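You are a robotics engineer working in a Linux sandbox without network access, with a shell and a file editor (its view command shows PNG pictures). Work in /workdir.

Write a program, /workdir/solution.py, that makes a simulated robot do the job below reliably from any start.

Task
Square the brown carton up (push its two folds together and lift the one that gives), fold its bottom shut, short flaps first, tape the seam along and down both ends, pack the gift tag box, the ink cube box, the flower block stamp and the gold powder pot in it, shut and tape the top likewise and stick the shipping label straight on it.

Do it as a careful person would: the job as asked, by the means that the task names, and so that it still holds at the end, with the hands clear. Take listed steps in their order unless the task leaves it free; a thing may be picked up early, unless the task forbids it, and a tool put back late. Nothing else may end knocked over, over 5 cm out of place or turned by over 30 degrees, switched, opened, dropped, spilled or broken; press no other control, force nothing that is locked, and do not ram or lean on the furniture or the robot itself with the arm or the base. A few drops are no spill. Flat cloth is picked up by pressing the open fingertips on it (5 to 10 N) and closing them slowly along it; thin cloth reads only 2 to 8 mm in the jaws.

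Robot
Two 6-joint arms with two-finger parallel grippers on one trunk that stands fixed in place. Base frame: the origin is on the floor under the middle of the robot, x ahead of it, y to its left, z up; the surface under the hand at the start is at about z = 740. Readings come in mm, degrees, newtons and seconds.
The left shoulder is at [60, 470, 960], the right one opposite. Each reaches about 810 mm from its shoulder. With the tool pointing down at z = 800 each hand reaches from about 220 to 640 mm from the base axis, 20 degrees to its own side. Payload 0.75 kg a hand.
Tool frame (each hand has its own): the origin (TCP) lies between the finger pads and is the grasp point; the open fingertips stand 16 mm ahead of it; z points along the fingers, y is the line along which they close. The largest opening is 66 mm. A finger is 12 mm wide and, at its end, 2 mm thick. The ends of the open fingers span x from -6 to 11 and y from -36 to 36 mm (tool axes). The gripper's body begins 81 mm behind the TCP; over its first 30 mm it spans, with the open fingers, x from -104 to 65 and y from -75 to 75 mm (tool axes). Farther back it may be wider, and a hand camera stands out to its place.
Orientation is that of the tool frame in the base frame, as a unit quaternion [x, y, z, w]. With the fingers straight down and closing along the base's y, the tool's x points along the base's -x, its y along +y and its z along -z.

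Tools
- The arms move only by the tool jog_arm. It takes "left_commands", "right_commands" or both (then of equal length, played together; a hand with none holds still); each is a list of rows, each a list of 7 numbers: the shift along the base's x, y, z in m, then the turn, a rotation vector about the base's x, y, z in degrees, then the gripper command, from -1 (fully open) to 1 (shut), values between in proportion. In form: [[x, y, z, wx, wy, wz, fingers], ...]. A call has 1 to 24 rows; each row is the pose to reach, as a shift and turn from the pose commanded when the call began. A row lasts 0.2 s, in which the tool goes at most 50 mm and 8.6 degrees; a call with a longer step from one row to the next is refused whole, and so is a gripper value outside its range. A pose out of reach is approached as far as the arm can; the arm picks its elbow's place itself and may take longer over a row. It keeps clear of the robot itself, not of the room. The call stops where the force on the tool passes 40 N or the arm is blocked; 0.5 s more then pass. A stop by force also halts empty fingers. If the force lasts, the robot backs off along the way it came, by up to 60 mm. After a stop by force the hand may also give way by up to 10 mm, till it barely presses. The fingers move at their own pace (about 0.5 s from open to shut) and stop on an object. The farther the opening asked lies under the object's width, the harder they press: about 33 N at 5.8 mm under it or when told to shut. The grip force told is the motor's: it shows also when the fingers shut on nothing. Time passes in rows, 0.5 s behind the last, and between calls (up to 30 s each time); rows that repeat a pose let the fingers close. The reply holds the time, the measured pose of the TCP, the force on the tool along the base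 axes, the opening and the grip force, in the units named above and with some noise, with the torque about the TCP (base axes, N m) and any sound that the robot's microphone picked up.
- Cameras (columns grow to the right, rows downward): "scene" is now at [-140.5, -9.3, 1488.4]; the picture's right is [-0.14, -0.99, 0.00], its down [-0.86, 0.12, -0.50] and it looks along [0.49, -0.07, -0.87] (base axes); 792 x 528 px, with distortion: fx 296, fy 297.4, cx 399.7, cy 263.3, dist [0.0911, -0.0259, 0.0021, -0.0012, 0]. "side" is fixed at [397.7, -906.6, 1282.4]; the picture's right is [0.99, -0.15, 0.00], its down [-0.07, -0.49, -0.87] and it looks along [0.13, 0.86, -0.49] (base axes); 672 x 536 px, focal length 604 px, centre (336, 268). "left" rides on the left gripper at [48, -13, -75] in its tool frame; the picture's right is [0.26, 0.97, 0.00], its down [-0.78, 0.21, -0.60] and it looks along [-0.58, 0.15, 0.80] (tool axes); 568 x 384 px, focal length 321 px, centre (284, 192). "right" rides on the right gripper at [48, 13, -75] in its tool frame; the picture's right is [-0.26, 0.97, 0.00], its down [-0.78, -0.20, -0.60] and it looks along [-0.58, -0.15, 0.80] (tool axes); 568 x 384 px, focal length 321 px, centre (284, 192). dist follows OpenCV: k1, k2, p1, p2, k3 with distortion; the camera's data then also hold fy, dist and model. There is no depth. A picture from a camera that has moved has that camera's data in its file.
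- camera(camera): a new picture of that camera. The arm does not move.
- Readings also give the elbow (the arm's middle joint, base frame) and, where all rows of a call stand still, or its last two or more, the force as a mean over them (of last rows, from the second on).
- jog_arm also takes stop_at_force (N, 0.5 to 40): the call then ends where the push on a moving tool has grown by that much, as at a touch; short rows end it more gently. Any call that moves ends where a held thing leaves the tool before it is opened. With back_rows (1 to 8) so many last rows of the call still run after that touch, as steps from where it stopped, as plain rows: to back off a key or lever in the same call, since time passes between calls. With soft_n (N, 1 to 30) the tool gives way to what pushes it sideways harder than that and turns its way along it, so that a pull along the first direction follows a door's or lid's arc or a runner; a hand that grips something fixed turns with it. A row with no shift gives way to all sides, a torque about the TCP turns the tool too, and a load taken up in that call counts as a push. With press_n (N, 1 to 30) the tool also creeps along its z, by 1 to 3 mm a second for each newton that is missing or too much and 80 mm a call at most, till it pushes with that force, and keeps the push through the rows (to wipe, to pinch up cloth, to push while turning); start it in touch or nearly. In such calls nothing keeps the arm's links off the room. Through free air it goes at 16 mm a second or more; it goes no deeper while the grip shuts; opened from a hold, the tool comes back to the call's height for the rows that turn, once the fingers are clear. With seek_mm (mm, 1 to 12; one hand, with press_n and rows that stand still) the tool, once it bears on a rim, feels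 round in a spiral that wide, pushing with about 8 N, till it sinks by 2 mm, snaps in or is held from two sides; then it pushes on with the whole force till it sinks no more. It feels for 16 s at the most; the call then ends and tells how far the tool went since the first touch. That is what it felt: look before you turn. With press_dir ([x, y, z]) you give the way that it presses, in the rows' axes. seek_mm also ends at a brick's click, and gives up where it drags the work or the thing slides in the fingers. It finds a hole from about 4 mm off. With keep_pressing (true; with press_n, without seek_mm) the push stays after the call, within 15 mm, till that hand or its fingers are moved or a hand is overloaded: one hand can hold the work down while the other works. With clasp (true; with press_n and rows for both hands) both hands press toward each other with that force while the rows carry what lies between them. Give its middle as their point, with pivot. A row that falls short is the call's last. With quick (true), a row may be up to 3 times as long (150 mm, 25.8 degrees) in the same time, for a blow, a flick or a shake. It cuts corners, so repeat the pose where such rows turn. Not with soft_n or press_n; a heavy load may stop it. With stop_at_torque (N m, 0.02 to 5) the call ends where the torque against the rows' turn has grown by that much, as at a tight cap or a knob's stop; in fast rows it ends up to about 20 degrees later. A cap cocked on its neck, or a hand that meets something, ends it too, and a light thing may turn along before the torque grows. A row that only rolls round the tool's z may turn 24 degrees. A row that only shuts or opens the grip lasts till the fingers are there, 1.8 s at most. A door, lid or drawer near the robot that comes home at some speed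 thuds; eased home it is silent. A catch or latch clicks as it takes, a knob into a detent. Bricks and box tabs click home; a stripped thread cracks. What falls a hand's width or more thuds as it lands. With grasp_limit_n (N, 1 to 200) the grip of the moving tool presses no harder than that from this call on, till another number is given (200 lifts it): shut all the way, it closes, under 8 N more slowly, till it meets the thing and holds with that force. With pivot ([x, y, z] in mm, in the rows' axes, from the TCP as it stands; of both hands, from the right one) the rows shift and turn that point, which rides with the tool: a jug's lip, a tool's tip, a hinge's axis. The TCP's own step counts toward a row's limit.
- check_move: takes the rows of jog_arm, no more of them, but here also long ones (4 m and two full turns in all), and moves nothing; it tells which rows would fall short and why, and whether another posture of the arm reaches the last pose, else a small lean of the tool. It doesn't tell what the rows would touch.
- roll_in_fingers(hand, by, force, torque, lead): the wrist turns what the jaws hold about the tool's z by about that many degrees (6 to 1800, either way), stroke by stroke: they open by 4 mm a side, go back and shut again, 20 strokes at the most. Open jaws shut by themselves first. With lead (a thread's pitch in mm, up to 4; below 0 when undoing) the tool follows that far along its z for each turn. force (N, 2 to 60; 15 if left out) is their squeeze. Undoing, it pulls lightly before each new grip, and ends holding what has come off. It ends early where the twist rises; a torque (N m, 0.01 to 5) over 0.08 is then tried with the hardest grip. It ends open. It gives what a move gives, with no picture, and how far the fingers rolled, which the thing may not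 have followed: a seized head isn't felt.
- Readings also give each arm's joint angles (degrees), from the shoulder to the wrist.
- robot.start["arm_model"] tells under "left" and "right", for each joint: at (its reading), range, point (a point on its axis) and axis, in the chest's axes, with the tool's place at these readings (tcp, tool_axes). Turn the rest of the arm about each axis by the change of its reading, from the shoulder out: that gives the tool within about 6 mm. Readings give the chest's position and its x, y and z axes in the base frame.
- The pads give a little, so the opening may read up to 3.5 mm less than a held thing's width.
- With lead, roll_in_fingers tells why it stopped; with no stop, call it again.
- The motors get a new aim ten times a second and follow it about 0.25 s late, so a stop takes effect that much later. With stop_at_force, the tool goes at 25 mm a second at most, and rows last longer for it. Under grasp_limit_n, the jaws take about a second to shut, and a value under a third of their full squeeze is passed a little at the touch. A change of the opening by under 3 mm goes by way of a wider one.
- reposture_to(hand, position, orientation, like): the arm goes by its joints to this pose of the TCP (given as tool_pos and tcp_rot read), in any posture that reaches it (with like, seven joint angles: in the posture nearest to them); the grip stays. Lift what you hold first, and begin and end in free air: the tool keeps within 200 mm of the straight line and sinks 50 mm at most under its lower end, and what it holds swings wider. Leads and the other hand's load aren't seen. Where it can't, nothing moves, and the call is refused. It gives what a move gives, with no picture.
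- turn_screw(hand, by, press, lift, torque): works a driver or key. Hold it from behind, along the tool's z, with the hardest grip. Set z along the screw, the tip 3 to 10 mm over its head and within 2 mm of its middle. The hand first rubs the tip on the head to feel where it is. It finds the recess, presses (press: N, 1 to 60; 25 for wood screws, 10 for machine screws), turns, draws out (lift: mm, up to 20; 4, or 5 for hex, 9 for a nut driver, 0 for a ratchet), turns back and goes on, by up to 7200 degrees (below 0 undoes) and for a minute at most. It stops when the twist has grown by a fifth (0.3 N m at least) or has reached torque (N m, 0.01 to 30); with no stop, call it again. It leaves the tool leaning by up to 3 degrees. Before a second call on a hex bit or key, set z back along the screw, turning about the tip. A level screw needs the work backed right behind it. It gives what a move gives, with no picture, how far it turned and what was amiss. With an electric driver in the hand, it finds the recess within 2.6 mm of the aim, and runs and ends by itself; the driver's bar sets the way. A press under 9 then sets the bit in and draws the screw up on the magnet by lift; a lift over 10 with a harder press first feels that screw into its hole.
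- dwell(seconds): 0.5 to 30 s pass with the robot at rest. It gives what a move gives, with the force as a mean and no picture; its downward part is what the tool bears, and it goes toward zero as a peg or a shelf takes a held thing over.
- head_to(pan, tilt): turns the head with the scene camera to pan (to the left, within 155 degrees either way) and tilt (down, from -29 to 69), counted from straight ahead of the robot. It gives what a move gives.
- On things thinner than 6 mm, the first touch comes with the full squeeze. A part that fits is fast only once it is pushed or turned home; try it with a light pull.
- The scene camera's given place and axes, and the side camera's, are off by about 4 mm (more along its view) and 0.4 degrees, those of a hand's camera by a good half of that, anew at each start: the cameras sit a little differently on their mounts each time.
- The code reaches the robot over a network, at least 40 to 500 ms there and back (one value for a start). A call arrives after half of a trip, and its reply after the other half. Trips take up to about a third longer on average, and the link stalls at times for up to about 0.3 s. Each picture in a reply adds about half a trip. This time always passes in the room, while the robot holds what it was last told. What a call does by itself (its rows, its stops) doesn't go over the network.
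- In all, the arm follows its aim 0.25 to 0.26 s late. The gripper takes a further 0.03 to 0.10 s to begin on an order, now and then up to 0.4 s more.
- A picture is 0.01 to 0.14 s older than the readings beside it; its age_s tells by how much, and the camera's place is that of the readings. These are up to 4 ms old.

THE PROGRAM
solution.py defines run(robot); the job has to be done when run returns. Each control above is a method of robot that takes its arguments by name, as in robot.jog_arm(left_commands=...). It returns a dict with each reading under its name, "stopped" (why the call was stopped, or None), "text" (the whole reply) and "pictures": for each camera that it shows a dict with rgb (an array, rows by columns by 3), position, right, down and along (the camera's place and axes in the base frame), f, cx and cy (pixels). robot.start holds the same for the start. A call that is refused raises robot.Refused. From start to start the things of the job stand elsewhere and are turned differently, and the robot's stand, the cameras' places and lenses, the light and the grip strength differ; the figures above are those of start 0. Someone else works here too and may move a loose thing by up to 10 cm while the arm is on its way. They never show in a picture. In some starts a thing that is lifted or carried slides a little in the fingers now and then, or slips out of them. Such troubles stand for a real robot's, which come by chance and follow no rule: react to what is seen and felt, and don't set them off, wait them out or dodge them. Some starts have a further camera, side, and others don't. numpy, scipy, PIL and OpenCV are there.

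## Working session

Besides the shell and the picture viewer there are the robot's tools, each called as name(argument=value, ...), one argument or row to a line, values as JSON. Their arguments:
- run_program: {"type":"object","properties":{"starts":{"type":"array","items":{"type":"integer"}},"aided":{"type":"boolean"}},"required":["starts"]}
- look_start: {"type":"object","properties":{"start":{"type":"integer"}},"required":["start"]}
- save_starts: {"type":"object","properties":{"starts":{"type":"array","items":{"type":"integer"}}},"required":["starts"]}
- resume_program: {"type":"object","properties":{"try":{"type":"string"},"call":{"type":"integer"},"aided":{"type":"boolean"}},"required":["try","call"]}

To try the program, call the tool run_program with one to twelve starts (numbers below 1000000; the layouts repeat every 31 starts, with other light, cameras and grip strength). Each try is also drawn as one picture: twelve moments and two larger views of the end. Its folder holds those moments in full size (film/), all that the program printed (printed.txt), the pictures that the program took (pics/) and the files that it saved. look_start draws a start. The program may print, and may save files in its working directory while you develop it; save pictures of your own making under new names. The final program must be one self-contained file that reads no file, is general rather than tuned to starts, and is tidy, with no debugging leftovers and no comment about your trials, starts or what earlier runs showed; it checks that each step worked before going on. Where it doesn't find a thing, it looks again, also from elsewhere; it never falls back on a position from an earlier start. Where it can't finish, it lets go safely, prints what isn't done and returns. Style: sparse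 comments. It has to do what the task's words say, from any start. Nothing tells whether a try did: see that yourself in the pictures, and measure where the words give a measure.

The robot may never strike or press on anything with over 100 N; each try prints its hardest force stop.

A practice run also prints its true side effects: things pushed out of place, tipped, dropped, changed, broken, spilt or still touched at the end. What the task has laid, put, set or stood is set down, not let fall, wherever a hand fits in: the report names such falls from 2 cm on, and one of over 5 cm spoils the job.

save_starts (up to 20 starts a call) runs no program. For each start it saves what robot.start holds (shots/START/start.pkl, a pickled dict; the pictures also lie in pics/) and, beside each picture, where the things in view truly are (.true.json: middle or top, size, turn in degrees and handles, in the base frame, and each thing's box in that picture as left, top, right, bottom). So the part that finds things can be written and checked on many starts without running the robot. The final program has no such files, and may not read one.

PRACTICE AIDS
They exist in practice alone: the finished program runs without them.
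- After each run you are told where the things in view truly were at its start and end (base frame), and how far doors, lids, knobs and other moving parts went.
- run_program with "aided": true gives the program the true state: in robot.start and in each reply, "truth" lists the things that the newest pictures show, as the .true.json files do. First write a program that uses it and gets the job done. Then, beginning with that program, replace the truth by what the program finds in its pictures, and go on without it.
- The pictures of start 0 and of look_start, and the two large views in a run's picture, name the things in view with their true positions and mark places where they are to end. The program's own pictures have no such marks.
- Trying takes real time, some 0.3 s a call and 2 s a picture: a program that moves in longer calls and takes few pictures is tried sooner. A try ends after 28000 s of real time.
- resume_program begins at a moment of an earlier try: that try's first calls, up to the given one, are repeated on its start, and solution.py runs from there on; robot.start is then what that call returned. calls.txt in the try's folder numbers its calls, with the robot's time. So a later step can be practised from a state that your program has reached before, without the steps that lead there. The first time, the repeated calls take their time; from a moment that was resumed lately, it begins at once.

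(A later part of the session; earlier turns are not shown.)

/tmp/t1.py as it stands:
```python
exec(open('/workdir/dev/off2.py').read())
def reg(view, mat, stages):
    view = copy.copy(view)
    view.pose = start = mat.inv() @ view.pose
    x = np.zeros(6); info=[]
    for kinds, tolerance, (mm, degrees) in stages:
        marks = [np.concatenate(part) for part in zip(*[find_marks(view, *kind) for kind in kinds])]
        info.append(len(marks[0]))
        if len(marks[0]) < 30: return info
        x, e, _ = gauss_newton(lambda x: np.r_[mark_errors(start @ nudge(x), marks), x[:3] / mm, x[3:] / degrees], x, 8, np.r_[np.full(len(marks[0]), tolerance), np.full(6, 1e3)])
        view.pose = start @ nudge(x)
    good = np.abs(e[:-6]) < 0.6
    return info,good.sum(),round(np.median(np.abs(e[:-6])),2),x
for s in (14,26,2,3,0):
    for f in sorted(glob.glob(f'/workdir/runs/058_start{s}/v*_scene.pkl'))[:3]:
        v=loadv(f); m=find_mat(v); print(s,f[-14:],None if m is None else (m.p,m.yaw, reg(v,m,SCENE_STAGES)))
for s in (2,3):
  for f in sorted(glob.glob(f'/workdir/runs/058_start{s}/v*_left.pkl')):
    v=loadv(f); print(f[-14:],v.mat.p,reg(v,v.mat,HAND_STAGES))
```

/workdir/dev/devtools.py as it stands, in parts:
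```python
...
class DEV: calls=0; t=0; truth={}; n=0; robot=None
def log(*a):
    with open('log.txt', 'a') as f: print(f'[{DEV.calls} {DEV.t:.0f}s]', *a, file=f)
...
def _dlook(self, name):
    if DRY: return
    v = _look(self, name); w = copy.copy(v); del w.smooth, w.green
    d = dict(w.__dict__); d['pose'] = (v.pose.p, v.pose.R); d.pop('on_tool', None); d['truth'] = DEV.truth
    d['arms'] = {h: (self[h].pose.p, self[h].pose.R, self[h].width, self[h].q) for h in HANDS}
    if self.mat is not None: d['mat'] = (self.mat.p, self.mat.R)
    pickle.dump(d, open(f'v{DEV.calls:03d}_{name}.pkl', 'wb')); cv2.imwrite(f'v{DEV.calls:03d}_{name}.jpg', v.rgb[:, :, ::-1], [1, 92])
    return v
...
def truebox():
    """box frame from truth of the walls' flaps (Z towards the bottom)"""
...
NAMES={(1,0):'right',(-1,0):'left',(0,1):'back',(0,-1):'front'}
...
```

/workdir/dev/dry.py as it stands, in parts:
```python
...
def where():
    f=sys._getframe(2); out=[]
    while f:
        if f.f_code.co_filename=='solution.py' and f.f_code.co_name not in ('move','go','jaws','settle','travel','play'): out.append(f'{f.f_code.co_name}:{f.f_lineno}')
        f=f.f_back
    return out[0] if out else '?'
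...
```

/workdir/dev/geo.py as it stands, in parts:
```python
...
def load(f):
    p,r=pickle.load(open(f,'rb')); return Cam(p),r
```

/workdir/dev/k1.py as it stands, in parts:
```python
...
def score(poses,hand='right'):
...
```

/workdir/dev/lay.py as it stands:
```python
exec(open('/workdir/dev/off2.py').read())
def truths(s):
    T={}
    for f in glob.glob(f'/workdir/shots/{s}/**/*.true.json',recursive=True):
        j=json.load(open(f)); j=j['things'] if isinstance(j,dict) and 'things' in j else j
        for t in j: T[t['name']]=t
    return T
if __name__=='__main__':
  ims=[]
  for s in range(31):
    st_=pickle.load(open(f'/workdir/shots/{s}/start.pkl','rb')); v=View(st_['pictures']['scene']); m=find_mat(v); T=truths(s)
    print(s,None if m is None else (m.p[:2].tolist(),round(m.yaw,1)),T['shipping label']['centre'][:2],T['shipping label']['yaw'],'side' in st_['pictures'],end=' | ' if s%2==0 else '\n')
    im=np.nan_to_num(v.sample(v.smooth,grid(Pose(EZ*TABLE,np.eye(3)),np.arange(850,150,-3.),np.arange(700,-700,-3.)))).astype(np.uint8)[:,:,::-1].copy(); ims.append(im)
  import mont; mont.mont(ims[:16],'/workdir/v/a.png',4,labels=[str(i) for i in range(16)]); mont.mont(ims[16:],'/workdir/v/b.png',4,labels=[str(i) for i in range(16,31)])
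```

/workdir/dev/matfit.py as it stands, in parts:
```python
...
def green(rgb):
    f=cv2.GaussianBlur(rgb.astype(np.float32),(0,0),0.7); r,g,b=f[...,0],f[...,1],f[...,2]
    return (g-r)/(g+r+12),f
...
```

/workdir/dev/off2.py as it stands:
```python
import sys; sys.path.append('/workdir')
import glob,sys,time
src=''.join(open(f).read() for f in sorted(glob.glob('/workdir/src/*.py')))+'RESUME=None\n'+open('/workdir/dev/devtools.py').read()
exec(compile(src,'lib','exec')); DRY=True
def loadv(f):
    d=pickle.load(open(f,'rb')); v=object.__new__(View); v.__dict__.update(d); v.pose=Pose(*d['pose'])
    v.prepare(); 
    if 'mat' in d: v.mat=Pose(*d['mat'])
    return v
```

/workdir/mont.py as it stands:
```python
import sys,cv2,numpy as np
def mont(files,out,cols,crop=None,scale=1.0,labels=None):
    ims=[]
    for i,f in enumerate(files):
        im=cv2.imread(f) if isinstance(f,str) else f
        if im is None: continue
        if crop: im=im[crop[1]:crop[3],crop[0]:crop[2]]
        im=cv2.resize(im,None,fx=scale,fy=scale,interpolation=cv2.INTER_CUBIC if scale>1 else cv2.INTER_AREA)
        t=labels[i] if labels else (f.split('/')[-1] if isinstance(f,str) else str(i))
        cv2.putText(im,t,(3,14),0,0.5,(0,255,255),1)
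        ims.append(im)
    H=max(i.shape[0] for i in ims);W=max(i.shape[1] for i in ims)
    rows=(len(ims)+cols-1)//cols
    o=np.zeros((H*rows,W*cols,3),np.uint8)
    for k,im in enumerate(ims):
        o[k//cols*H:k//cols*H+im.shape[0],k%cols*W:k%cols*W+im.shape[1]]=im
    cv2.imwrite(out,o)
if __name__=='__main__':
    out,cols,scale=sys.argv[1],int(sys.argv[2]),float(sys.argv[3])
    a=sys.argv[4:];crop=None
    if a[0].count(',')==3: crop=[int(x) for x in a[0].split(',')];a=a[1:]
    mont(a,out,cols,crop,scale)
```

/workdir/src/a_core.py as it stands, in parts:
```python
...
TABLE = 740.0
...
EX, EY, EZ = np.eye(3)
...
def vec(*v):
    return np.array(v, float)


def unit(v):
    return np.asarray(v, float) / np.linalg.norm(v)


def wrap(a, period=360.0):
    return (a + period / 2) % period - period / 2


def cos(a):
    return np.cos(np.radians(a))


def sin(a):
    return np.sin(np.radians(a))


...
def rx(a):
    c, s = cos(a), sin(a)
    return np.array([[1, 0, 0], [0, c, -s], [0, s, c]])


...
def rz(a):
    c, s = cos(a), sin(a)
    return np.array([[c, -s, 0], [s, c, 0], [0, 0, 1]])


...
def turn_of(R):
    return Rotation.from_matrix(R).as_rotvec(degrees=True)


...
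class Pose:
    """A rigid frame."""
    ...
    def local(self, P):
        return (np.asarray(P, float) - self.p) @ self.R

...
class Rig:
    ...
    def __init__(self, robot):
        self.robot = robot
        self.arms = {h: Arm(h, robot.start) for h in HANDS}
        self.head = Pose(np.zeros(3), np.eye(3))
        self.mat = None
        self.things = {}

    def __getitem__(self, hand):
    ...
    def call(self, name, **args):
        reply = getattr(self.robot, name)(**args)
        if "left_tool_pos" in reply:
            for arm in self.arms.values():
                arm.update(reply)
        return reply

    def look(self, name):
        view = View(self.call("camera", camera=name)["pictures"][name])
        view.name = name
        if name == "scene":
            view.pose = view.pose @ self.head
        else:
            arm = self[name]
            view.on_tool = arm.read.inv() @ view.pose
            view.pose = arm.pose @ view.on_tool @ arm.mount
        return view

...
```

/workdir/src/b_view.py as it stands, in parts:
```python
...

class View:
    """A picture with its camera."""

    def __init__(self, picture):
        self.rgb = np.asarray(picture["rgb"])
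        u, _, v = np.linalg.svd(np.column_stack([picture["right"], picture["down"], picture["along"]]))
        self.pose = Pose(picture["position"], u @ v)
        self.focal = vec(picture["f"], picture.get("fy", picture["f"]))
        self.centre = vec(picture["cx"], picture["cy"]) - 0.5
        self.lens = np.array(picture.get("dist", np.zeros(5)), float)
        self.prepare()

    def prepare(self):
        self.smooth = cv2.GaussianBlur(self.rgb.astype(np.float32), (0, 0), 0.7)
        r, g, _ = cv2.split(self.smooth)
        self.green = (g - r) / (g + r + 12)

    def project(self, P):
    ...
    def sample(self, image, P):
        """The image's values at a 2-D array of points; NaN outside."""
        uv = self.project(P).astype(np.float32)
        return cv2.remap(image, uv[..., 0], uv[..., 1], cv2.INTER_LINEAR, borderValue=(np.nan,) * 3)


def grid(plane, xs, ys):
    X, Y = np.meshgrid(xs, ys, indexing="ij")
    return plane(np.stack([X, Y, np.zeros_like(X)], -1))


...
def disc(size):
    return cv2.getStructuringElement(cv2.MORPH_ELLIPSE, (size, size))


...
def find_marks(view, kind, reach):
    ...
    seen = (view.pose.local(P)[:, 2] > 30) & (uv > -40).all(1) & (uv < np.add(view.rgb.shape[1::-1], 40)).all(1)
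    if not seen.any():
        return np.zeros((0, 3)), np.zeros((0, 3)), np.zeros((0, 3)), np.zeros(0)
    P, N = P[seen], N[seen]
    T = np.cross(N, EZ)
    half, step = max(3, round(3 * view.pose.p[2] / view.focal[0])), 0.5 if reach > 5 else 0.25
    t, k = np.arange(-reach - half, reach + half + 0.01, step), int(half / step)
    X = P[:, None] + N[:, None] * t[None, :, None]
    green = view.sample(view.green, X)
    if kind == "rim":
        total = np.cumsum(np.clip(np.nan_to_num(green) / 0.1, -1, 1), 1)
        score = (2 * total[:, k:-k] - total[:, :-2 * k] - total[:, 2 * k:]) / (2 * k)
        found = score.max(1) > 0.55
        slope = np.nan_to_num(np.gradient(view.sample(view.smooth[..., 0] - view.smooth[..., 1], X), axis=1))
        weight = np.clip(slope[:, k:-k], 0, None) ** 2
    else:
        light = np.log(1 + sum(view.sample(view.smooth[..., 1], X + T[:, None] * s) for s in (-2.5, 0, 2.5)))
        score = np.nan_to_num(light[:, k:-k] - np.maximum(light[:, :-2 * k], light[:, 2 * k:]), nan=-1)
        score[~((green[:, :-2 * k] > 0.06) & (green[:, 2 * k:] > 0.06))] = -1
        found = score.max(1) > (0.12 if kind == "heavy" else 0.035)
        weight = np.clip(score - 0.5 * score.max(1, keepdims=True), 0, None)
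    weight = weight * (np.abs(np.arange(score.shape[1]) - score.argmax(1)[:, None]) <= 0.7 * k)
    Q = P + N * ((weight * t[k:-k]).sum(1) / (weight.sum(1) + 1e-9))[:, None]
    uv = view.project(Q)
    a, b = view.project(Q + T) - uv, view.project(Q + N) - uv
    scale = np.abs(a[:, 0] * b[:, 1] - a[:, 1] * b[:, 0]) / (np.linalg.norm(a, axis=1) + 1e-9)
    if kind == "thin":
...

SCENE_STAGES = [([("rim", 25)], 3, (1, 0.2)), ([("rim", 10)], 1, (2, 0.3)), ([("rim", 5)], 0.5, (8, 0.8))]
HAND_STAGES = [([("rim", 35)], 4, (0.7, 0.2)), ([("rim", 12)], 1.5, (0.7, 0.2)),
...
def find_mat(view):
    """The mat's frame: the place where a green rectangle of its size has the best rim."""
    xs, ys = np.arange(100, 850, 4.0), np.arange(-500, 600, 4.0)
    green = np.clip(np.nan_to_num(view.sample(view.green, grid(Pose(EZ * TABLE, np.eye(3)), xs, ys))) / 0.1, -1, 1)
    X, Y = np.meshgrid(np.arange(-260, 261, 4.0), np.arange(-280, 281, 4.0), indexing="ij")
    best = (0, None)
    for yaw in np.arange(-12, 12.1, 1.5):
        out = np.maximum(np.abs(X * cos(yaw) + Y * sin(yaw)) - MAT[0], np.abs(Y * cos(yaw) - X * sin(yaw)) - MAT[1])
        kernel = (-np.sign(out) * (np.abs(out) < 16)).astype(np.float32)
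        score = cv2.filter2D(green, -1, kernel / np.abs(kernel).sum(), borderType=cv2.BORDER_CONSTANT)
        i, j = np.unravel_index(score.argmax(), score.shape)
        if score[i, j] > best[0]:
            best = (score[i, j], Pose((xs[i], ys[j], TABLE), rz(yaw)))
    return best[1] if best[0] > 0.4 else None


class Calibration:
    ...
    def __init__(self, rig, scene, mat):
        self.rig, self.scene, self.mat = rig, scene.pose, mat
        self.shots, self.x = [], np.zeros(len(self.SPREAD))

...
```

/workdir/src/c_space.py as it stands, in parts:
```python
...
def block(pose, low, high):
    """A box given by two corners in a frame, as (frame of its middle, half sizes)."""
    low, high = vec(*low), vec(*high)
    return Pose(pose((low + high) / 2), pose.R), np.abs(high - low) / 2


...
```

```bash
cd /workdir && python3 - <<'EOF'
s=open('/workdir/src/b_view.py').read()
s=s.replace('''    def __init__(self, picture):
        self.rgb''','''    def __init__(self, picture, tint=None):
        self.rgb''')
s=s.replace('''        self.prepare()

    def prepare(self):
        self.smooth = cv2.GaussianBlur(self.rgb.astype(np.float32), (0, 0), 0.7)
        r, g, _ = cv2.split(self.smooth)
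        self.green = (g - r) / (g + r + 12)
''','''        self.prepare(tint)

    def prepare(self, tint):
        """Evens out the camera's brightness and colour cast; without a tint, by the mat's green."""
        self.smooth = cv2.GaussianBlur(self.rgb.astype(np.float32), (0, 0), 0.7)
        r, g, b = cv2.split(self.smooth)
        mat = (g > 1.2 * r + 3) & (g < 1.9 * r) & (g > b) & (g > 35)
        if tint is None and mat.sum() > 1500:
            tint = MAT_COLOUR / np.median(self.smooth[mat], axis=0)
        self.tint = tint
        if tint is not None:
            self.smooth *= tint.astype(np.float32)
        r, g, _ = cv2.split(self.smooth)
        self.green = np.clip(((g - r) / (g + r + 12) - 0.07) / 0.07, -1, 1)
''')
s=s.replace('''class View:
    """A picture with its camera."""
''','''MAT_COLOUR = vec(88, 133, 112)


class View:
    """A picture with its camera."""
''')
s=s.replace("total = np.cumsum(np.clip(np.nan_to_num(green) / 0.1, -1, 1), 1)","total = np.cumsum(np.nan_to_num(green), 1)")
s=s.replace("(green[:, :-2 * k] > 0.06) & (green[:, 2 * k:] > 0.06)","(green[:, :-2 * k] > 0) & (green[:, 2 * k:] > 0)")
s=s.replace("green = np.clip(np.nan_to_num(view.sample(view.green, grid(Pose(EZ * TABLE, np.eye(3)), xs, ys))) / 0.1, -1, 1)","green = np.nan_to_num(view.sample(view.green, grid(Pose(EZ * TABLE, np.eye(3)), xs, ys)))")
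s=s.replace("best[0] > 0.4","best[0] > 0.2")
open('/workdir/src/b_view.py','w').write(s)
s=open('/workdir/src/a_core.py').read()
s=s.replace('''        view = View(self.call("camera", camera=name)["pictures"][name])
        view.name = name
''','''        view = View(self.call("camera", camera=name)["pictures"][name], self.tints.get(name))
        view.name, self.tints[name] = name, view.tint
''').replace("        self.things = {}\n","        self.things, self.tints = {}, {}\n")
open('/workdir/src/a_core.py','w').write(s)
s=open('/workdir/dev/off2.py').read()
s=s.replace("v.prepare(); ","v.prepare(tint if tint is not None else d.get('tint'))").replace("def loadv(f):","def loadv(f,tint=None):")
open('/workdir/dev/off2.py','w').write(s)
EOF
sed -i 's/for s in (2,3):/for s in (2,):/' /tmp/t1.py; python3 /tmp/t1.py | cut -c1-200 | sed 's/np.int64//g;s/np.float64//g'
cat > /tmp/t3.py <<'EOF'
exec(open('/workdir/dev/off2.py').read())
exec(open('/workdir/dev/lay.py').read().split("if __name__")[0])
for s in range(31):
    st_=pickle.load(open(f'/workdir/shots/{s}/start.pkl','rb')); v=View(st_['pictures']['scene']); m=find_mat(v); T=truths(s)
    c=T.get('brown carton'); g=T.get('teal tape gun'); b=T.get('order board'); l=T.get('shipping label')
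    f=lambda t: '?' if t is None else f"{t['centre'][0]:.0f},{t['centre'][1]:.0f},{t['yaw']:.0f}"
    print(s,'mat',None if m is None else m.p[:2].astype(int).tolist(),'F',f(c),'gun',f(g),'lab',f(l),'board',f(b))
print(list(T))
EOF
python3 /tmp/t3.py
```

```text
14 v003_scene.pkl (array([500., 116., 740.]), (0.0), ([201, 200, 200], (200), (0.08), array([ 0.3,  3.3, -2. ,  0.1, -0. , -0.1])))
14 v005_scene.pkl (array([504., 116., 740.]), (0.0), ([262, 262, 262], (262), (0.07), array([ 0.6,  1.1,  0.7,  0.2, -0. , -0.2])))
14 v007_scene.pkl (array([500., 116., 740.]), (0.0), ([218, 214, 216], (216), (0.06), array([-1.7,  3.2, -1.7,  0.1,  0.1, -0.2])))
26 v003_scene.pkl (array([400., -28., 740.]), (0.0), ([245, 233, 226], (225), (0.08), array([-5. ,  2.2, -2.7,  0.2,  0.4,  0.3])))
26 v005_scene.pkl (array([400., -28., 740.]), (0.0), ([244, 235, 228], (225), (0.07), array([-4.3,  1.8, -3.8,  0.1,  0.4,  0.4])))
26 v007_scene.pkl (array([396., -24., 740.]), (0.0), ([249, 235, 228], (227), (0.07), array([-10.2,   7.4,  -4.8,   0.4,   0.4,   0.3])))
2 v003_scene.pkl (array([552., -32., 740.]), (0.0), ([273, 255, 251], (248), (0.07), array([ 2.1,  4.5, -2.7,  0.2, -0.1, -0. ])))
3 v003_scene.pkl (array([404.,  16., 740.]), (0.0), ([276, 272, 271], (266), (0.06), array([-1.8,  3.6,  2.7,  0.2,  0.1,  0.5])))
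3 v032_scene.pkl (array([408.,  16., 740.]), (0.0), ([276, 272, 271], (268), (0.05), array([-2. ,  0.6, -1.1,  0.1,  0.1,  0.2])))
3 v039_scene.pkl (array([408.,  16., 740.]), (0.0), ([276, 272, 271], (265), (0.05), array([-2. ,  0.6, -1. ,  0.1,  0.1,  0.2])))
0 v003_scene.pkl (array([500., -36., 740.]), (0.0), ([372, 372, 372], (362), (0.06), array([-1.1,  6.2, -2.9,  0.3,  0. ,  0. ])))
0 v030_scene.pkl (array([504., -32., 740.]), (0.0), ([372, 372, 372], (362), (0.05), array([-3.1,  4.7, -2.3,  0.3,  0.1,  0.2])))
0 v037_scene.pkl (array([504., -32., 740.]), (0.0), ([372, 372, 372], (362), (0.05), array([-2.9,  4.5, -2.2,  0.3,  0.1,  0.2])))
/v005_left.pkl [553.1 -29.9 740. ] ([199, 197, 196, 195, 279, 270], (250), (0.09), array([ 8.7, -0.4,  4.2, -1.2, -0.5,  4. ]))
/v007_left.pkl [553.1 -29.9 740. ] ([84, 86, 87, 87, 125, 121], (110), (0.08), array([ 0.3,  2. ,  3.3, -2. , -2.2,  3.5]))
/v009_left.pkl [553.1 -29.9 740. ] ([117, 101, 95, 94, 208, 205], (180), (0.2), array([ 0.4,  4.8,  3.7, -0.7, -3.1,  2.7]))
/v011_left.pkl [553.1 -29.9 740. ] ([113, 108, 128, 128, 263, 265], (262), (0.14), array([ 2.1,  1.3,  4.1, -1.1, -1.5,  3.7]))
/v013_left.pkl [553.1 -29.9 740. ] ([117, 120, 110, 116, 142, 132], (129), (0.07), array([12.1,  8.3, -4.7,  1.7, -2.1,  3.7]))
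/v015_left.pkl [553.1 -29.9 740. ] ([148, 143, 135, 141, 184, 191], (182), (0.11), array([10. , -3.6, -3.3,  0.5, -2.1,  4.4]))
/v017_left.pkl [553.1 -29.9 740. ] ([138, 128, 147, 146, 406, 409], (367), (0.2), array([ 9.2, -2.1,  1.5, -0.5, -1.5,  4.3]))
/v019_left.pkl [553.1 -29.9 740. ] ([80, 77, 97, 106, 266, 265], (258), (0.17), array([ 6.8,  1.1,  2.9, -0.5, -1. ,  4.4]))
/v021_left.pkl [553.1 -29.9 740. ] ([54, 53, 53, 54, 58, 57], (56), (0.05), array([-0.6, -2. , -0.9, -0.6, -3.3,  3.2]))
0 mat [500, -36] F 510,61,-95 gun ? lab 464,-466,-106 board 435,346,-30
1 mat [500, -28] F 486,75,-84 gun ? lab 450,-440,-112 board 412,348,177
2 mat [556, -32] F 491,62,-102 gun ? lab 565,-439,-99 board ?
3 mat [404, 16] F ? gun 419,-223,5 lab 362,-410,-69 board 382,407,-16
4 mat [456, -28] F ? gun ? lab 464,-445,-90 board 406,374,4
5 mat [400, 64] F 414,180,-122 gun ? lab 374,-347,-95 board 357,498,15
6 mat [452, 116] F 440,225,-90 gun 450,-140,0 lab 464,-295,-90 board 368,532,-178
7 mat [508, -32] F ? gun ? lab 491,-456,-89 board ?
8 mat [448, 116] F 437,188,-83 gun 433,-136,-4 lab 420,-302,-112 board ?
9 mat [444, 12] F ? gun 457,-230,-4 lab 446,-406,-84 board 599,350,-79
10 mat [396, 8] F ? gun 419,-214,-10 lab 363,-406,-99 board 414,390,76
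11 mat [456, 20] F 452,138,-91 gun ? lab 455,-386,-98 board 574,372,-96
12 mat [400, 16] F 353,133,-103 gun ? lab 361,-404,-87 board ?
13 mat [448, 12] F 451,120,-88 gun 421,-220,-2 lab 443,-380,-95 board 463,358,-111
14 mat [500, 116] F 461,254,-74 gun ? lab 463,-317,-73 board 508,481,90
15 mat [500, 24] F 468,118,-86 gun ? lab 495,-401,-108 board 484,395,-89
16 mat [500, 12] F 503,143,-108 gun ? lab 499,-412,-82 board 510,438,14
17 mat [396, 60] F 351,160,-79 gun ? lab 395,-353,-112 board ?
18 mat [512, -40] F 476,60,-84 gun 470,-274,7 lab 455,-444,-80 board ?
19 mat [460, 116] F ? gun 440,-131,-2 lab 459,-313,-62 board 427,499,-105
20 mat [496, 72] F ? gun ? lab 460,-382,-66 board 460,418,-87
21 mat [448, 112] F 400,215,-108 gun ? lab 462,-297,-75 board 468,436,98
22 mat [448, 12] F 440,125,-90 gun ? lab 464,-395,-90 board 374,418,160
23 mat [396, 68] F 427,197,-90 gun 416,-173,4 lab 363,-341,-83 board ?
24 mat [496, -32] F 476,99,-102 gun ? lab 458,-474,-89 board 492,342,-85
25 mat [448, 64] F 386,119,-25 gun 432,-177,-7 lab 421,-349,-80 board ?
26 mat [400, -24] F ? gun ? lab 404,-452,-111 board 375,401,-160
27 mat [512, 120] F 447,225,-81 gun 475,-125,6 lab 454,-289,-106 board 530,452,93
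28 mat [448, 68] F 443,176,-101 gun ? lab 464,-345,-90 board 392,479,-168
29 mat [500, -36] F 487,61,-85 gun ? lab 516,-464,-113 board 408,351,159
30 mat [440, 116] F ? gun 446,-157,-4 lab 395,-313,-93 board 383,502,175
['gift tag box', 'brown carton inside', 'ink cube box', 'flower block stamp', 'gold powder pot', 'shipping label', 'brown carton right top flap', 'brown carton back top flap', 'brown carton right wall', 'order board', 'brown carton back wall', 'teal tape gun', 'brown carton right bottom flap', 'brown carton back bottom flap', 'brown carton front top flap', 'brown carton left top flap']
```

```bash
cd /workdir && python3 - <<'EOF'
s=open('/workdir/src/b_view.py').read()
s=s.replace('''        r, g, _ = cv2.split(self.smooth)
        self.green = np.clip(((g - r) / (g + r + 12) - 0.07) / 0.07, -1, 1)
''','''        r, g, b = cv2.split(self.smooth)
        self.green = ramp((g - r) / (g + r + 12), 0.04, 0.14)
        self.brown = ramp((r - b) / (r + b + 12), 0.03, 0.12)
''')
s=s.replace('''class View:
    """A picture with its camera."""
''','''def ramp(x, low, high):
    return np.clip((x - low) / (high - low), 0, 1)


class View:
    """A picture with its camera."""
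''')
s=s.replace("green = view.sample(view.green, X)","green = view.sample(view.green - view.brown, X)")
s=s.replace("(green[:, :-2 * k] > 0) & (green[:, 2 * k:] > 0)","(green[:, :-2 * k] > 0.3) & (green[:, 2 * k:] > 0.3)")
s=s.replace("found = score.max(1) > 0.55","found = score.max(1) > 0.62")
s=s.replace("view.sample(view.green, grid(","view.sample(view.green - view.brown, grid(")
s=s.replace('''([("rim", 5)], 0.5, (8, 0.8))]''','''([("rim", 5)], 0.5, (8, 0.8)),
                ([("rim", 4), ("heavy", 4)], 0.3, (8, 0.8))]''')
open('/workdir/src/b_view.py','w').write(s)
s=open('/workdir/dev/devtools.py').read()
s=s.replace("w = copy.copy(v); del w.smooth, w.green","w = copy.copy(v); del w.smooth, w.green, w.brown")
open('/workdir/dev/devtools.py','w').write(s)
EOF
python3 /tmp/t1.py | cut -c1-200 | sed 's/np.int64//g;s/np.float64//g'; ls runs/04[0-9]*/v*scene.jpg runs/05[0-7]*/v*scene.jpg runs/03*/v*scene.jpg runs/02[2-9]*/v*scene.jpg| awk -F/ '{print $2}' | uniq -c | tr '\n' ' '
```

```text
14 v003_scene.pkl (array([500., 116., 740.]), (0.0), ([122, 119, 119, 120], (120), (0.07), array([ 0.4,  3. , -1.7,  0.1, -0. , -0.2])))
14 v005_scene.pkl (array([504., 116., 740.]), (0.0), ([158, 155, 155, 133], (133), (0.06), array([ 0.5,  0.7,  1.6,  0.2, -0. , -0.2])))
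14 v007_scene.pkl (array([500., 116., 740.]), (0.0), ([115, 113, 112, 111], (111), (0.04), array([-0.3,  2. , -1.2,  0.1, -0. , -0.1])))
26 v003_scene.pkl (array([400., -28., 740.]), (0.0), ([179, 167, 166, 173], (172), (0.06), array([-4.4,  0.6, -1.5,  0.1,  0.4,  0.3])))
26 v005_scene.pkl (array([400., -28., 740.]), (0.0), ([178, 169, 168, 167], (166), (0.05), array([-3.8,  0.3, -2.1,  0. ,  0.4,  0.3])))
26 v007_scene.pkl (array([396., -28., 740.]), (0.0), ([180, 172, 170, 172], (171), (0.06), array([-5.4,  0.6, -3.4,  0. ,  0.4,  0.3])))
2 v003_scene.pkl (array([552., -32., 740.]), (0.0), ([260, 242, 236, 233], (232), (0.06), array([ 1.7,  3.8, -1.7,  0.1, -0.1, -0. ])))
3 v003_scene.pkl (array([404.,  16., 740.]), (0.0), ([232, 226, 225, 232], (232), (0.05), array([-1.1,  1.6,  4.6,  0.1,  0.1,  0.5])))
3 v032_scene.pkl (array([408.,  16., 740.]), (0.0), ([232, 226, 225, 233], (233), (0.04), array([-1.4, -0.9,  0.6,  0. ,  0. ,  0.2])))
3 v039_scene.pkl (array([408.,  16., 740.]), (0.0), ([232, 226, 225, 233], (233), (0.04), array([-1.4, -1.2,  0.8, -0. ,  0. ,  0.2])))
0 v003_scene.pkl (array([500., -36., 740.]), (0.0), ([372, 371, 371, 369], (366), (0.03), array([-0.8,  5.4, -2.1,  0.3,  0. ,  0. ])))
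0 v030_scene.pkl (array([504., -32., 740.]), (0.0), ([371, 372, 372, 369], (368), (0.03), array([-2.6,  3.9, -1.5,  0.2,  0.1,  0.2])))
0 v037_scene.pkl (array([504., -32., 740.]), (0.0), ([372, 372, 372, 369], (367), (0.03), array([-2.5,  3.8, -1.4,  0.2,  0.1,  0.2])))
/v005_left.pkl [553.1 -29.9 740. ] ([128, 115, 115, 115, 194, 197], (183), (0.13), array([ 7. ,  1.9,  3. , -0.9, -0.3,  4.1]))
/v007_left.pkl [553.1 -29.9 740. ] ([84, 87, 87, 87, 124, 121], (111), (0.06), array([ 0.2,  2. ,  3.4, -1.9, -2.2,  3.4]))
/v009_left.pkl [553.1 -29.9 740. ] ([117, 101, 95, 94, 206, 204], (189), (0.18), array([ 0.6,  4.6,  3.9, -0.7, -3.1,  2.7]))
/v011_left.pkl [553.1 -29.9 740. ] ([105, 100, 122, 124, 261, 263], (261), (0.14), array([ 1.9,  1.2,  4.2, -1.1, -1.5,  3.7]))
/v013_left.pkl [553.1 -29.9 740. ] ([101, 107, 98, 105, 130, 119], (119), (0.09), array([23.7,  9.4, -3.1,  2. , -4.5,  2.2]))
/v015_left.pkl [553.1 -29.9 740. ] ([114, 120, 115, 120, 167, 173], (167), (0.15), array([10.4, -2.5, -2.9,  0.7, -2.2,  4.5]))
/v017_left.pkl [553.1 -29.9 740. ] ([135, 126, 145, 146, 405, 409], (380), (0.19), array([ 9.2, -1.8,  1.6, -0.4, -1.5,  4.3]))
/v019_left.pkl [553.1 -29.9 740. ] ([80, 77, 97, 105, 264, 265], (260), (0.16), array([ 6.8,  1.2,  3. , -0.5, -1. ,  4.4]))
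/v021_left.pkl [553.1 -29.9 740. ] ([54, 53, 53, 53, 56, 56], (55), (0.06), array([-0.3, -2. , -0.9, -0.6, -3.4,  3.2]))
      2 022_start1       1 026_start1       1 028_start1       8 030_start1       6 031_start1       8 032_start1       7 033_start1      11 034_start1       9 035_start1       1 036_start1       7 037_start1       7 038_start1       1 039_start1       3 040_start1       7 042_start1       6 043_start1       1 045_start1       5 047_start1       7 050_start1       8 051_start1       6 052_start1      11 053_start1       4 054_start1       9 055_start1       8 056_start1       2 057_start1 
```

```bash
cd /workdir && python3 mont.py v/a.png 4 1.7 290,140,520,340 $(ls runs/031*/v*scene.jpg | tail -1) $(ls runs/032*/v*scene.jpg | tail -1) $(ls runs/042*/v*scene.jpg | sed -n '1p;$p') $(ls runs/051*/v*scene.jpg | sed -n '1p;$p') $(ls runs/053*/v*scene.jpg | tail -1) $(ls runs/054*/v*scene.jpg | tail -1) $(ls runs/055*/v*scene.jpg | sed -n '3p;5p;$p') $(ls runs/057*/v*scene.jpg | tail -1)
```

```text
(no output)
```

View /workdir/v/a.png

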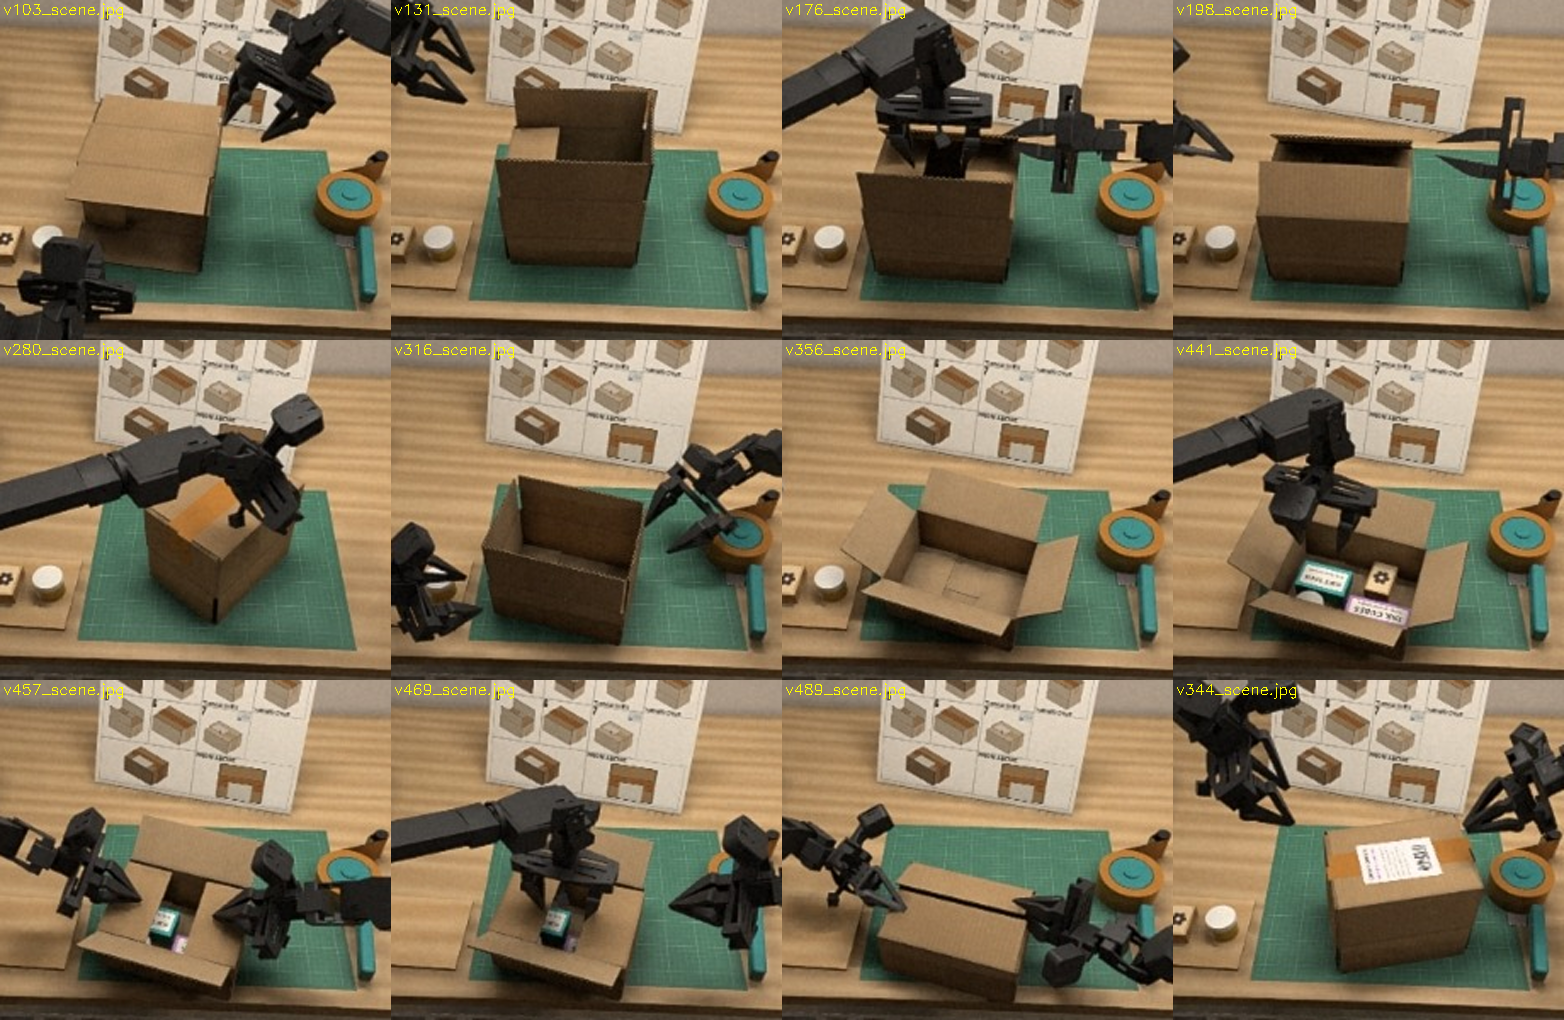

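```bash
cd /workdir && python3 - <<'EOF'
s=open('/workdir/src/b_view.py').read()
s=s.replace(''',
                ([("rim", 4), ("heavy", 4)], 0.3, (8, 0.8))]''',']')
open('/workdir/src/b_view.py','w').write(s)
EOF
git init -q 2>/dev/null; mv src/d_carton.py src/e_carton.py
cat > src/d_match.py <<'EOF'
# ---------------------------------------------------------------- fitting wire models to pictures

DIRECTIONS = 12


def wire(*corners, step=9.0):
    """Short pieces of line along a run of corners, as pairs of points."""
    pieces = []
    for a, b in zip(np.array(corners, float), np.array(corners[1:], float)):
        count = max(1, round(np.linalg.norm(b - a) / step))
        middles = a + (b - a) * ((np.arange(count) + 0.5) / count)[:, None]
        pieces.append(np.stack([middles, middles + unit(b - a)], 1))
    return np.concatenate(pieces)


def rectangle(x, y, z, step=9.0):
    return wire((-x, -y, z), (x, -y, z), (x, y, z), (-x, y, z), (-x, -y, z), step=step)


def circle(x, y, z, radius):
    return wire(*[(x + radius * cos(a), y + radius * sin(a), z) for a in range(0, 361, 15)], step=99)


def hidden(P, eye, blocks):
    """Whether a block stands between the points and the eye."""
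    out = np.zeros(P.shape[:-1], bool)
    for pose, half in blocks:
        start = pose.local(P)
        ray = pose.local(eye) - start + 1e-6
        ray /= np.linalg.norm(ray, axis=-1, keepdims=True)
        a, b = (half - 1.5 - start) / ray, (1.5 - half - start) / ray
        out |= np.maximum(np.minimum(a, b).max(-1), 5) < np.maximum(a, b).min(-1)
    return out


class Edges:
    """How far each pixel round a place is from an edge of each direction; NaN where an arm is in the way."""

    def __init__(self, view, middle, radius, near):
        self.view = view
        depth = max(view.pose.local(middle)[2], 60)
        self.zoom = 2 if view.focal[0] / depth < 0.7 else 1
        span = radius * view.focal[0] / depth * 1.3
        size = np.array(view.rgb.shape[1::-1])
        self.corner = np.clip(view.project(middle) - span, 0, size - 16).astype(int)
        (x0, y0), (x1, y1) = self.corner, np.clip(view.project(middle) + span, self.corner + 16, size).astype(int)

        def part(image):
            return cv2.resize(image[y0:y1, x0:x1].astype(np.float32), None, fx=self.zoom, fy=self.zoom,
                              interpolation=cv2.INTER_CUBIC)

        colour = np.clip(part(view.smooth), 0, None)
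        light = np.log(colour + 25)
        dx, dy = (cv2.Sobel(light, -1, *order) * self.zoom * 125 for order in ((1, 0), (0, 1)))
        edge = cv2.Canny(dx.astype(np.int16), dy.astype(np.int16), 14, 28, L2gradient=True) > 0
        angle = np.degrees(np.arctan2(2 * (dx * dy).sum(2), (dx * dx - dy * dy).sum(2))) / 2
        grey = (colour.max(2) < 95) & (colour.max(2) < 1.22 * colour.min(2) + 3)
        arm = cv2.morphologyEx(grey.astype(np.uint8), cv2.MORPH_OPEN, disc(3 * self.zoom + 1))
        arm = cv2.dilate(arm, disc(4 * self.zoom + 1)) > 0
        if near is not None:
            edge &= cv2.dilate((part(near) > 0.5).astype(np.uint8), disc(2 * self.zoom + 3)) > 0
        maps = [cv2.distanceTransform((~(edge & ~arm & (np.abs(wrap(angle - k * 180 / DIRECTIONS, 180)) < 17)))
                                      .astype(np.uint8), cv2.DIST_L2, 3) for k in range(DIRECTIONS)]
        self.maps = np.where(arm, np.nan, np.array(maps))
        self.maps[:, [0, -1]] = self.maps[:, :, [0, -1]] = np.nan

    def pixels(self, P):
        return (self.view.project(P) - self.corner + 0.5) * self.zoom

    def misses(self, pieces, shifts):
        """For each level shift of the pieces, their distance in mm to an edge that runs as they do."""
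        P = pieces[:, 0]
        uv = self.pixels(P)
        run = self.pixels(pieces[:, 1]) - uv
        direction = np.round(np.arctan2(run[:, 0], -run[:, 1]) * DIRECTIONS / np.pi).astype(int) % DIRECTIONS
        slope = np.stack([(self.pixels(P + 8 * e) - self.pixels(P - 8 * e)) / 16 for e in (EX, EY)]).astype(np.float32)
        _, height, width = self.maps.shape
        u = np.clip(uv[:, 0].astype(np.float32) + shifts @ slope[..., 0], 0, width - 1).astype(np.int32)
        v = np.clip(uv[:, 1].astype(np.float32) + shifts @ slope[..., 1], 0, height - 1).astype(np.int32)
        scale = np.maximum(self.view.pose.local(P)[:, 2], 30) / self.view.focal[0] / self.zoom
        return self.maps[direction, v, u] * scale.astype(np.float32)


class Part:
    """A piece of a model in one or more shapes, each with its wires' weights and its cost."""

    def __init__(self, shapes, weights=1.0, costs=0.0, blocks=()):
        self.shapes, self.blocks = np.array(shapes), blocks
        self.weights = np.broadcast_to(weights, self.shapes.shape[:2])
        self.costs = np.broadcast_to(costs, len(self.shapes))


def match(edges, pose, parts, reach, swing):
    """Slides and turns a model on the table till it lies on the edges.

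    Returns its pose, each part's shape, the share of the wires in sight that are matched, and their number."""
    step, start, first = max(reach / 10, 2.5), pose, True
    radius = max(np.linalg.norm(part.shapes, axis=-1).max() for part in parts) * 0.7
    while True:
        tolerance = 1.2 * step + 2.2
        offsets = np.arange(-(reach // step), reach // step + 1) * step
        shifts = np.array([(x, y) for x in offsets for y in offsets if np.hypot(x, y) <= reach * 1.15], np.float32)
        turn_step = np.degrees(step / radius) * 1.2
        best = None
        seen = [[part.weights * ~hidden(part.shapes[:, :, 0], pose.local(e.view.pose.p), part.blocks)
                 for part in parts] for e in edges]
        for angle in np.arange(-(swing // turn_step), swing // turn_step + 1) * turn_step:
            trial = Pose(pose.p, rz(angle) @ pose.R)
            total = -np.linalg.norm(shifts + (pose.p - start.p)[:2], axis=1) * 0.01
            choices = []
            for i, part in enumerate(parts):
                hits, count = np.zeros((2, len(shifts), len(part.shapes)))
                for e, weights in zip(edges, seen):
                    which = np.nonzero(weights[i])
                    miss = e.misses(trial(part.shapes[which]), shifts)
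                    spread = (np.eye(len(part.shapes))[which[0]] * weights[i][which][:, None]).astype(np.float32)
                    hits += np.fmax(1 - (miss / tolerance) ** 2, 0) @ spread
                    count += (miss >= 0) @ spread
                score = hits - 0.3 * count - part.costs
                total = total + score.max(1)
                choices.append((score.argmax(1), hits, count))
            k = total.argmax()
            if best is None or total[k] > best[0]:
                best = (total[k], trial + vec(*shifts[k], 0), [c[k] for c, _, _ in choices],
                        sum(h[k, c[k]] for c, h, _ in choices), sum(n[k, c[k]] for c, _, n in choices))
        _, pose, shapes, hits, count = best
        if step < 1:
            return pose, shapes, hits / (count + 1), count
        reach, swing, step = 1.6 * step, 1.6 * turn_step, step / 2.6


EOF
cat > src/e_carton.py <<'EOF'
# ---------------------------------------------------------------- the carton's shape

LENGTH, WIDTH, CARD, FLAP = 105.0, 75.0, 3.5, 75.0
SHORT, LONG = ((1, 0), (-1, 0)), ((0, 1), (0, -1))


def hinge_of(n):
    """Half the box's size along the wall's normal n, the hinge's height and half the flap's width."""
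    return (LENGTH, 42.0, WIDTH - 3) if n[0] else (WIDTH, 46.0, LENGTH - 3)


class Carton:
    """The squared carton. Its frame has x along the seam and z towards the end being worked on."""

    def __init__(self, pose):
        self.pose = pose
        self.flaps = {(n, end): 0.0 for n in SHORT + LONG for end in (1, -1)}

    @staticmethod
    def hinge(n, angle, end=1):
        """A flap's frame on its hinge: x runs out along the flap, z out of its outer face."""
        half, height, _ = hinge_of(n)
        out, up = vec(*n, 0), EZ * end
        along, normal = up * cos(angle) - out * sin(angle), out * cos(angle) + up * sin(angle)
        return Pose(out * half + up * height, np.column_stack([along, np.cross(normal, along), normal]))

    def flap(self, n, angle):
        return self.pose @ self.hinge(n, angle)

    def plates(self):
        walls = {n: block(self.hinge(n, 0), (-2 * hinge_of(n)[1], -hinge_of(n)[2] - 5, 0),
                          (0, hinge_of(n)[2] + 5, CARD)) for n in SHORT + LONG}
        flaps = {(n, end): block(self.hinge(n, angle, end), (0, -hinge_of(n)[2], 0), (FLAP, hinge_of(n)[2], CARD))
                 for (n, end), angle in self.flaps.items()}
        return {**walls, **flaps}

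    def blocks(self):
        return [(self.pose @ pose, half) for pose, half in self.plates().values()]

    def fit(self, views, reach, swing, loose):
        """Fits the pose and, within loose degrees, the flaps at the worked end. Returns the fitted copy."""
        plates = self.plates()
        x, y, z = LENGTH + CARD - 1, WIDTH + CARD - 1, CARD / 2
        corners = np.concatenate([wire((a, b, -44), (a, b, 44)) for a in (-x, x) for b in (-y, y)])
        parts, angles = [Part([corners], blocks=plates.values())], {}
        for (n, end), angle in self.flaps.items():
            half = hinge_of(n)[2]
            rim, fold = wire((0, half, z), (FLAP, half, z), (FLAP, -half, z), (0, -half, z)), wire((0, half, z), (0, -half, z))
            off = np.arange(-(loose // 3), loose // 3 + 1) * 3.0 if end > 0 else np.zeros(1)
            angles[n, end] = angle + off
            weights = [np.r_[np.ones(len(rim)), np.full(len(fold), min(1, abs(a) / 40))] for a in angle + off]
            parts.append(Part([self.hinge(n, a, end)(np.r_[rim, fold]) for a in angle + off], weights,
                              3 * (off / (loose + 1)) ** 2, [b for key, b in plates.items() if key != (n, end)]))
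        edges = [Edges(v, self.pose.p, 190 + reach, v.brown) for v in views]
        pose, shapes, quality, count = match(edges, self.pose, parts, reach, swing)
        fitted = Carton(pose)
        fitted.flaps = {key: angles[key][k] for key, k in zip(self.flaps, shapes[1:])}
        return fitted, quality, count


EOF
cat > dev/tc.py <<'EOF'
exec(open('/workdir/dev/off2.py').read())
import mont
def truecarton(T):
    DEV.truth=T; B=truebox(); flip=rx(180) if B.R[2,2]<-0.7 else np.eye(3)
    box=Carton(Pose(B.p,B.R@flip))
    for (n,end) in box.flaps:
        m=flip@vec(*n,end); k=f"{NAMES[round(m[0]),round(m[1])]} {'bottom' if m[2]>0 else 'top'} flap"
        box.flaps[n,end]=T[k]['now'] if k in T else (90. if (end<0 and B.p[2]<800) or (end>0 and n[0] and B.R[2,2]**2>.5) else 0.)
    return box
def draw(v,box,col=(0,255,255),im=None,z=2):
    if im is None: im=cv2.resize(v.rgb[:,:,::-1],None,fx=z,fy=z,interpolation=cv2.INTER_CUBIC)
    pl=box.plates()
    for k,(p,h) in pl.items():
        W=p(rectangle(h[0],h[1],0,4))[:,0]; W=W[~hidden(W,box.pose.local(v.pose.p),[b for kk,b in pl.items() if kk!=k])]
        for u in (v.project(box.pose(W))+.5)*z: cv2.circle(im,tuple(u.astype(int)),0,col,-1)
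    return im
def crop(v,im,p,r=170,z=2):
    c=(v.project(p)*z).astype(int); return im[max(c[1]-r,0):c[1]+r,max(c[0]-r,0):c[0]+r]
if __name__=='__main__':
    rng=np.random.default_rng(0); E=[]; ims=[]; labs=[]
    for f in sum([sorted(glob.glob(f'/workdir/runs/{p}*/v*_scene.pkl')) for p in sys.argv[1:]],[]):
        v=loadv(f)
        if sum('flap' in k for k in v.truth)<4: continue
        box=truecarton(v.truth); up=abs(box.pose.R[2,2])
        if not (up>0.995 or abs(box.pose.R[2,1])>0.998): continue
        prior=copy.deepcopy(box); R=box.pose.R
        prior.pose=Pose(box.pose.p+vec(*rng.uniform(-18,18,2),0),rz(rng.uniform(-8,8))@R)
        for n in SHORT+LONG: prior.flaps[n,1]+=rng.uniform(-15,15)
        t=time.time(); got,q,c=prior.fit([v],30,12,30); t=time.time()-t
        e=got.pose.p-box.pose.p; a=turn_of(got.pose.R@R.T)[2]; fe=np.array([got.flaps[n,1]-box.flaps[n,1] for n in SHORT+LONG])
        E.append((*e[:2],a,q,c,*fe,t))
        if np.hypot(*e[:2])>4 or abs(a)>2.5 or q<.5:
            print(f[14:17],f[-14:-10],e[:2],round(a,1),round(q,2),round(c),fe.round()); ims.append(crop(v,draw(v,got),box.pose.p)); labs.append(f[14:17]+f[-14:-10])
    E=np.array(E); np.set_printoptions(precision=2); print(len(E),'mean',E.mean(0),'\nstd',E.std(0),'\nmed',np.median(np.abs(E),0))
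    if ims: mont.mont(ims[:12],'/workdir/v/a.png',4,labels=labs)
EOF
python3 dev/tc.py 031 032 042 043 047 050 051 053 054 055 056 057
```

```text
031 v088 [6.1 2.6] 0.5 0.63 161 [-3. -3.  3. -3.]
031 v091 [ 8.  -0.7] 1.2 0.58 195 [  6.  -6.   5. -14.]
031 v094 [ 7.  -1.5] 0.2 0.61 210 [  1.  -3.   4. -11.]
031 v097 [ 6.9 -1. ] -0.1 0.6 209 [ 0. -6.  3. -4.]
031 v100 [ 5.3 -0.8] 1.0 0.61 234 [ 3. -8.  1. -2.]
031 v103 [6.1 0.2] 0.4 0.6 237 [ 1. -4.  2. -2.]
032 v107 [7.5 0.2] 1.6 0.61 238 [ 3. -5.  4. -6.]
032 v113 [ 7.2 -0.5] 1.5 0.64 203 [  2. -22.   4.  -4.]
032 v116 [ 7.5 -1.8] 0.0 0.65 194 [ 5. -9.  3. -6.]
032 v122 [4.8 1.3] -0.8 0.7 220 [-0.  4. -1. -3.]
032 v131 [4.5 0.6] -0.4 0.68 220 [ 1.  3. -2. -2.]
042 v180 [14.7 -1.7] -1.5 0.56 255 [ -8.   0.   7. -10.]
042 v188 [4.8 3.6] 0.6 0.69 210 [-9. 13.  2. -2.]
042 v198 [3.3 3.7] 0.3 0.66 250 [ 4. 13. 29.  5.]
043 v213 [ 2.9 -0.8] 2.7 0.55 245 [ 9.  6. -7.  2.]
047 v204 [2.4 4.5] 1.3 0.62 284 [ 5.  3.  0. -1.]
050 v286 [3.8 0.3] 1.1 0.47 169 [ 26.   3. -10.  12.]
051 v313 [ 9.5 -0.8] 0.9 0.63 227 [ 2. -2.  4. -6.]
051 v316 [ 5.  -0.5] 1.1 0.63 249 [ 3. -1.  1. -3.]
053 v318 [ 6.2 -0.1] 1.0 0.62 239 [-3. -1.  2. -3.]
053 v325 [7.9 4.4] -0.8 0.58 273 [-8.  2.  2. -4.]
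053 v330 [11.9  0.3] 0.9 0.56 211 [-6. -5.  2. -6.]
053 v333 [8.3 0.2] 0.8 0.54 224 [-4.  0.  3. -2.]
053 v336 [8.5 0.6] 0.4 0.57 216 [-5. -1.  3. -3.]
053 v342 [9.6 0.7] 0.6 0.48 213 [  1.  -0. -13.  -4.]
053 v345 [6.3 1.5] -0.5 0.55 194 [-3. -1.  6. -4.]
053 v348 [4.8 2.4] -1.2 0.53 215 [ 16.   1.   5. -10.]
053 v351 [4.9 0.4] 0.2 0.55 284 [-3.  4.  5. -1.]
053 v356 [4.  2.4] -1.9 0.52 326 [22. -4. 10. -1.]
054 v378 [6.2 2. ] -0.5 0.48 334 [-4.  1.  6. -2.]
054 v399 [6.6 1.5] -0.9 0.5 331 [-3. -6.  1. -3.]
054 v420 [6.5 0.6] 0.7 0.44 344 [ -3.   5. -21.  -4.]
054 v441 [5.7 1.4] -0.8 0.49 330 [-4. -0.  4. -1.]
055 v451 [6.  0.6] 0.7 0.5 363 [-1.  2.  4. 20.]
055 v454 [5.  0.5] 0.5 0.5 338 [ 0.  0.  6. 21.]
055 v457 [ 5.4 -0.4] 0.7 0.49 277 [-3. -2.  6. -3.]
055 v460 [7.  3.1] -0.4 0.47 282 [ 4.  4.  3. -4.]
055 v469 [ 2.9 -1.5] 0.2 0.48 249 [ 1. -7.  8. -1.]
055 v474 [ 3.9 -3.9] -0.9 0.5 216 [ 2. -7.  9. -2.]
055 v477 [-30.   10.2] -2.0 0.45 230 [  3.  -0. -20.  24.]
055 v483 [ 3.5 -3.9] -1.7 0.55 246 [  5.  -3. -28.  -1.]
056 v502 [2.4 3.5] -1.0 0.6 234 [5. 6. 1. 6.]
056 v505 [ 6.3 -2.2] -0.8 0.64 200 [ 6.  3. -1. -1.]
056 v516 [ 7.9 -0.4] 0.5 0.6 158 [ 5. 18.  5. -3.]
056 v549 [6.7 0.3] 0.0 0.62 164 [11.  1.  0. -2.]
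056 v559 [ 8.5 -0. ] -0.3 0.6 217 [19.  6. 45. -1.]
056 v579 [-2.  -1.3] -0.6 0.49 227 [-0. -5. 30.  6.]
057 v344 [1.1 4.6] 0.7 0.56 259 [  3.   4.  -3. -30.]
79 mean [  3.78   0.85   0.3    0.57 237.18   3.06   2.3   -1.35  -3.17   0.51] 
std [ 4.96  2.13  0.95  0.06 42.16  6.54  6.91 12.16  8.87  0.06] 
med [  3.82   1.31   0.76   0.58 233.97   3.54   4.35   4.08   3.35   0.5 ]
```

```bash
cd /workdir && cat > /tmp/t4.py <<'EOF'
exec(open('/workdir/dev/tc.py').read().split("if __name__")[0])
ims=[]
for f in ('031*/v103','051*/v313','053*/v356','055*/v477'):
    v=loadv(glob.glob(f'/workdir/runs/{f}_scene.pkl')[0]); box=truecarton(v.truth)
    ims.append(crop(v,draw(v,box,z=4),box.pose.p,260,4))
    e=Edges(v,box.pose.p,220,v.brown); m=np.nanmin(np.nan_to_num(e.maps,nan=-1),0); im=np.zeros(m.shape+(3,),np.uint8); im[m==0]=255; im[m<0]=(90,0,0)
    c=e.pixels(box.pose.p).astype(int); ims.append(cv2.resize(im[c[1]-130:c[1]+130,c[0]-130:c[0]+130],None,fx=2,fy=2,interpolation=0))
mont.mont(ims[::2]+ims[1::2],'/workdir/v/a.png',4,scale=0.85)
EOF
python3 /tmp/t4.py
```

```text
(no output)
```

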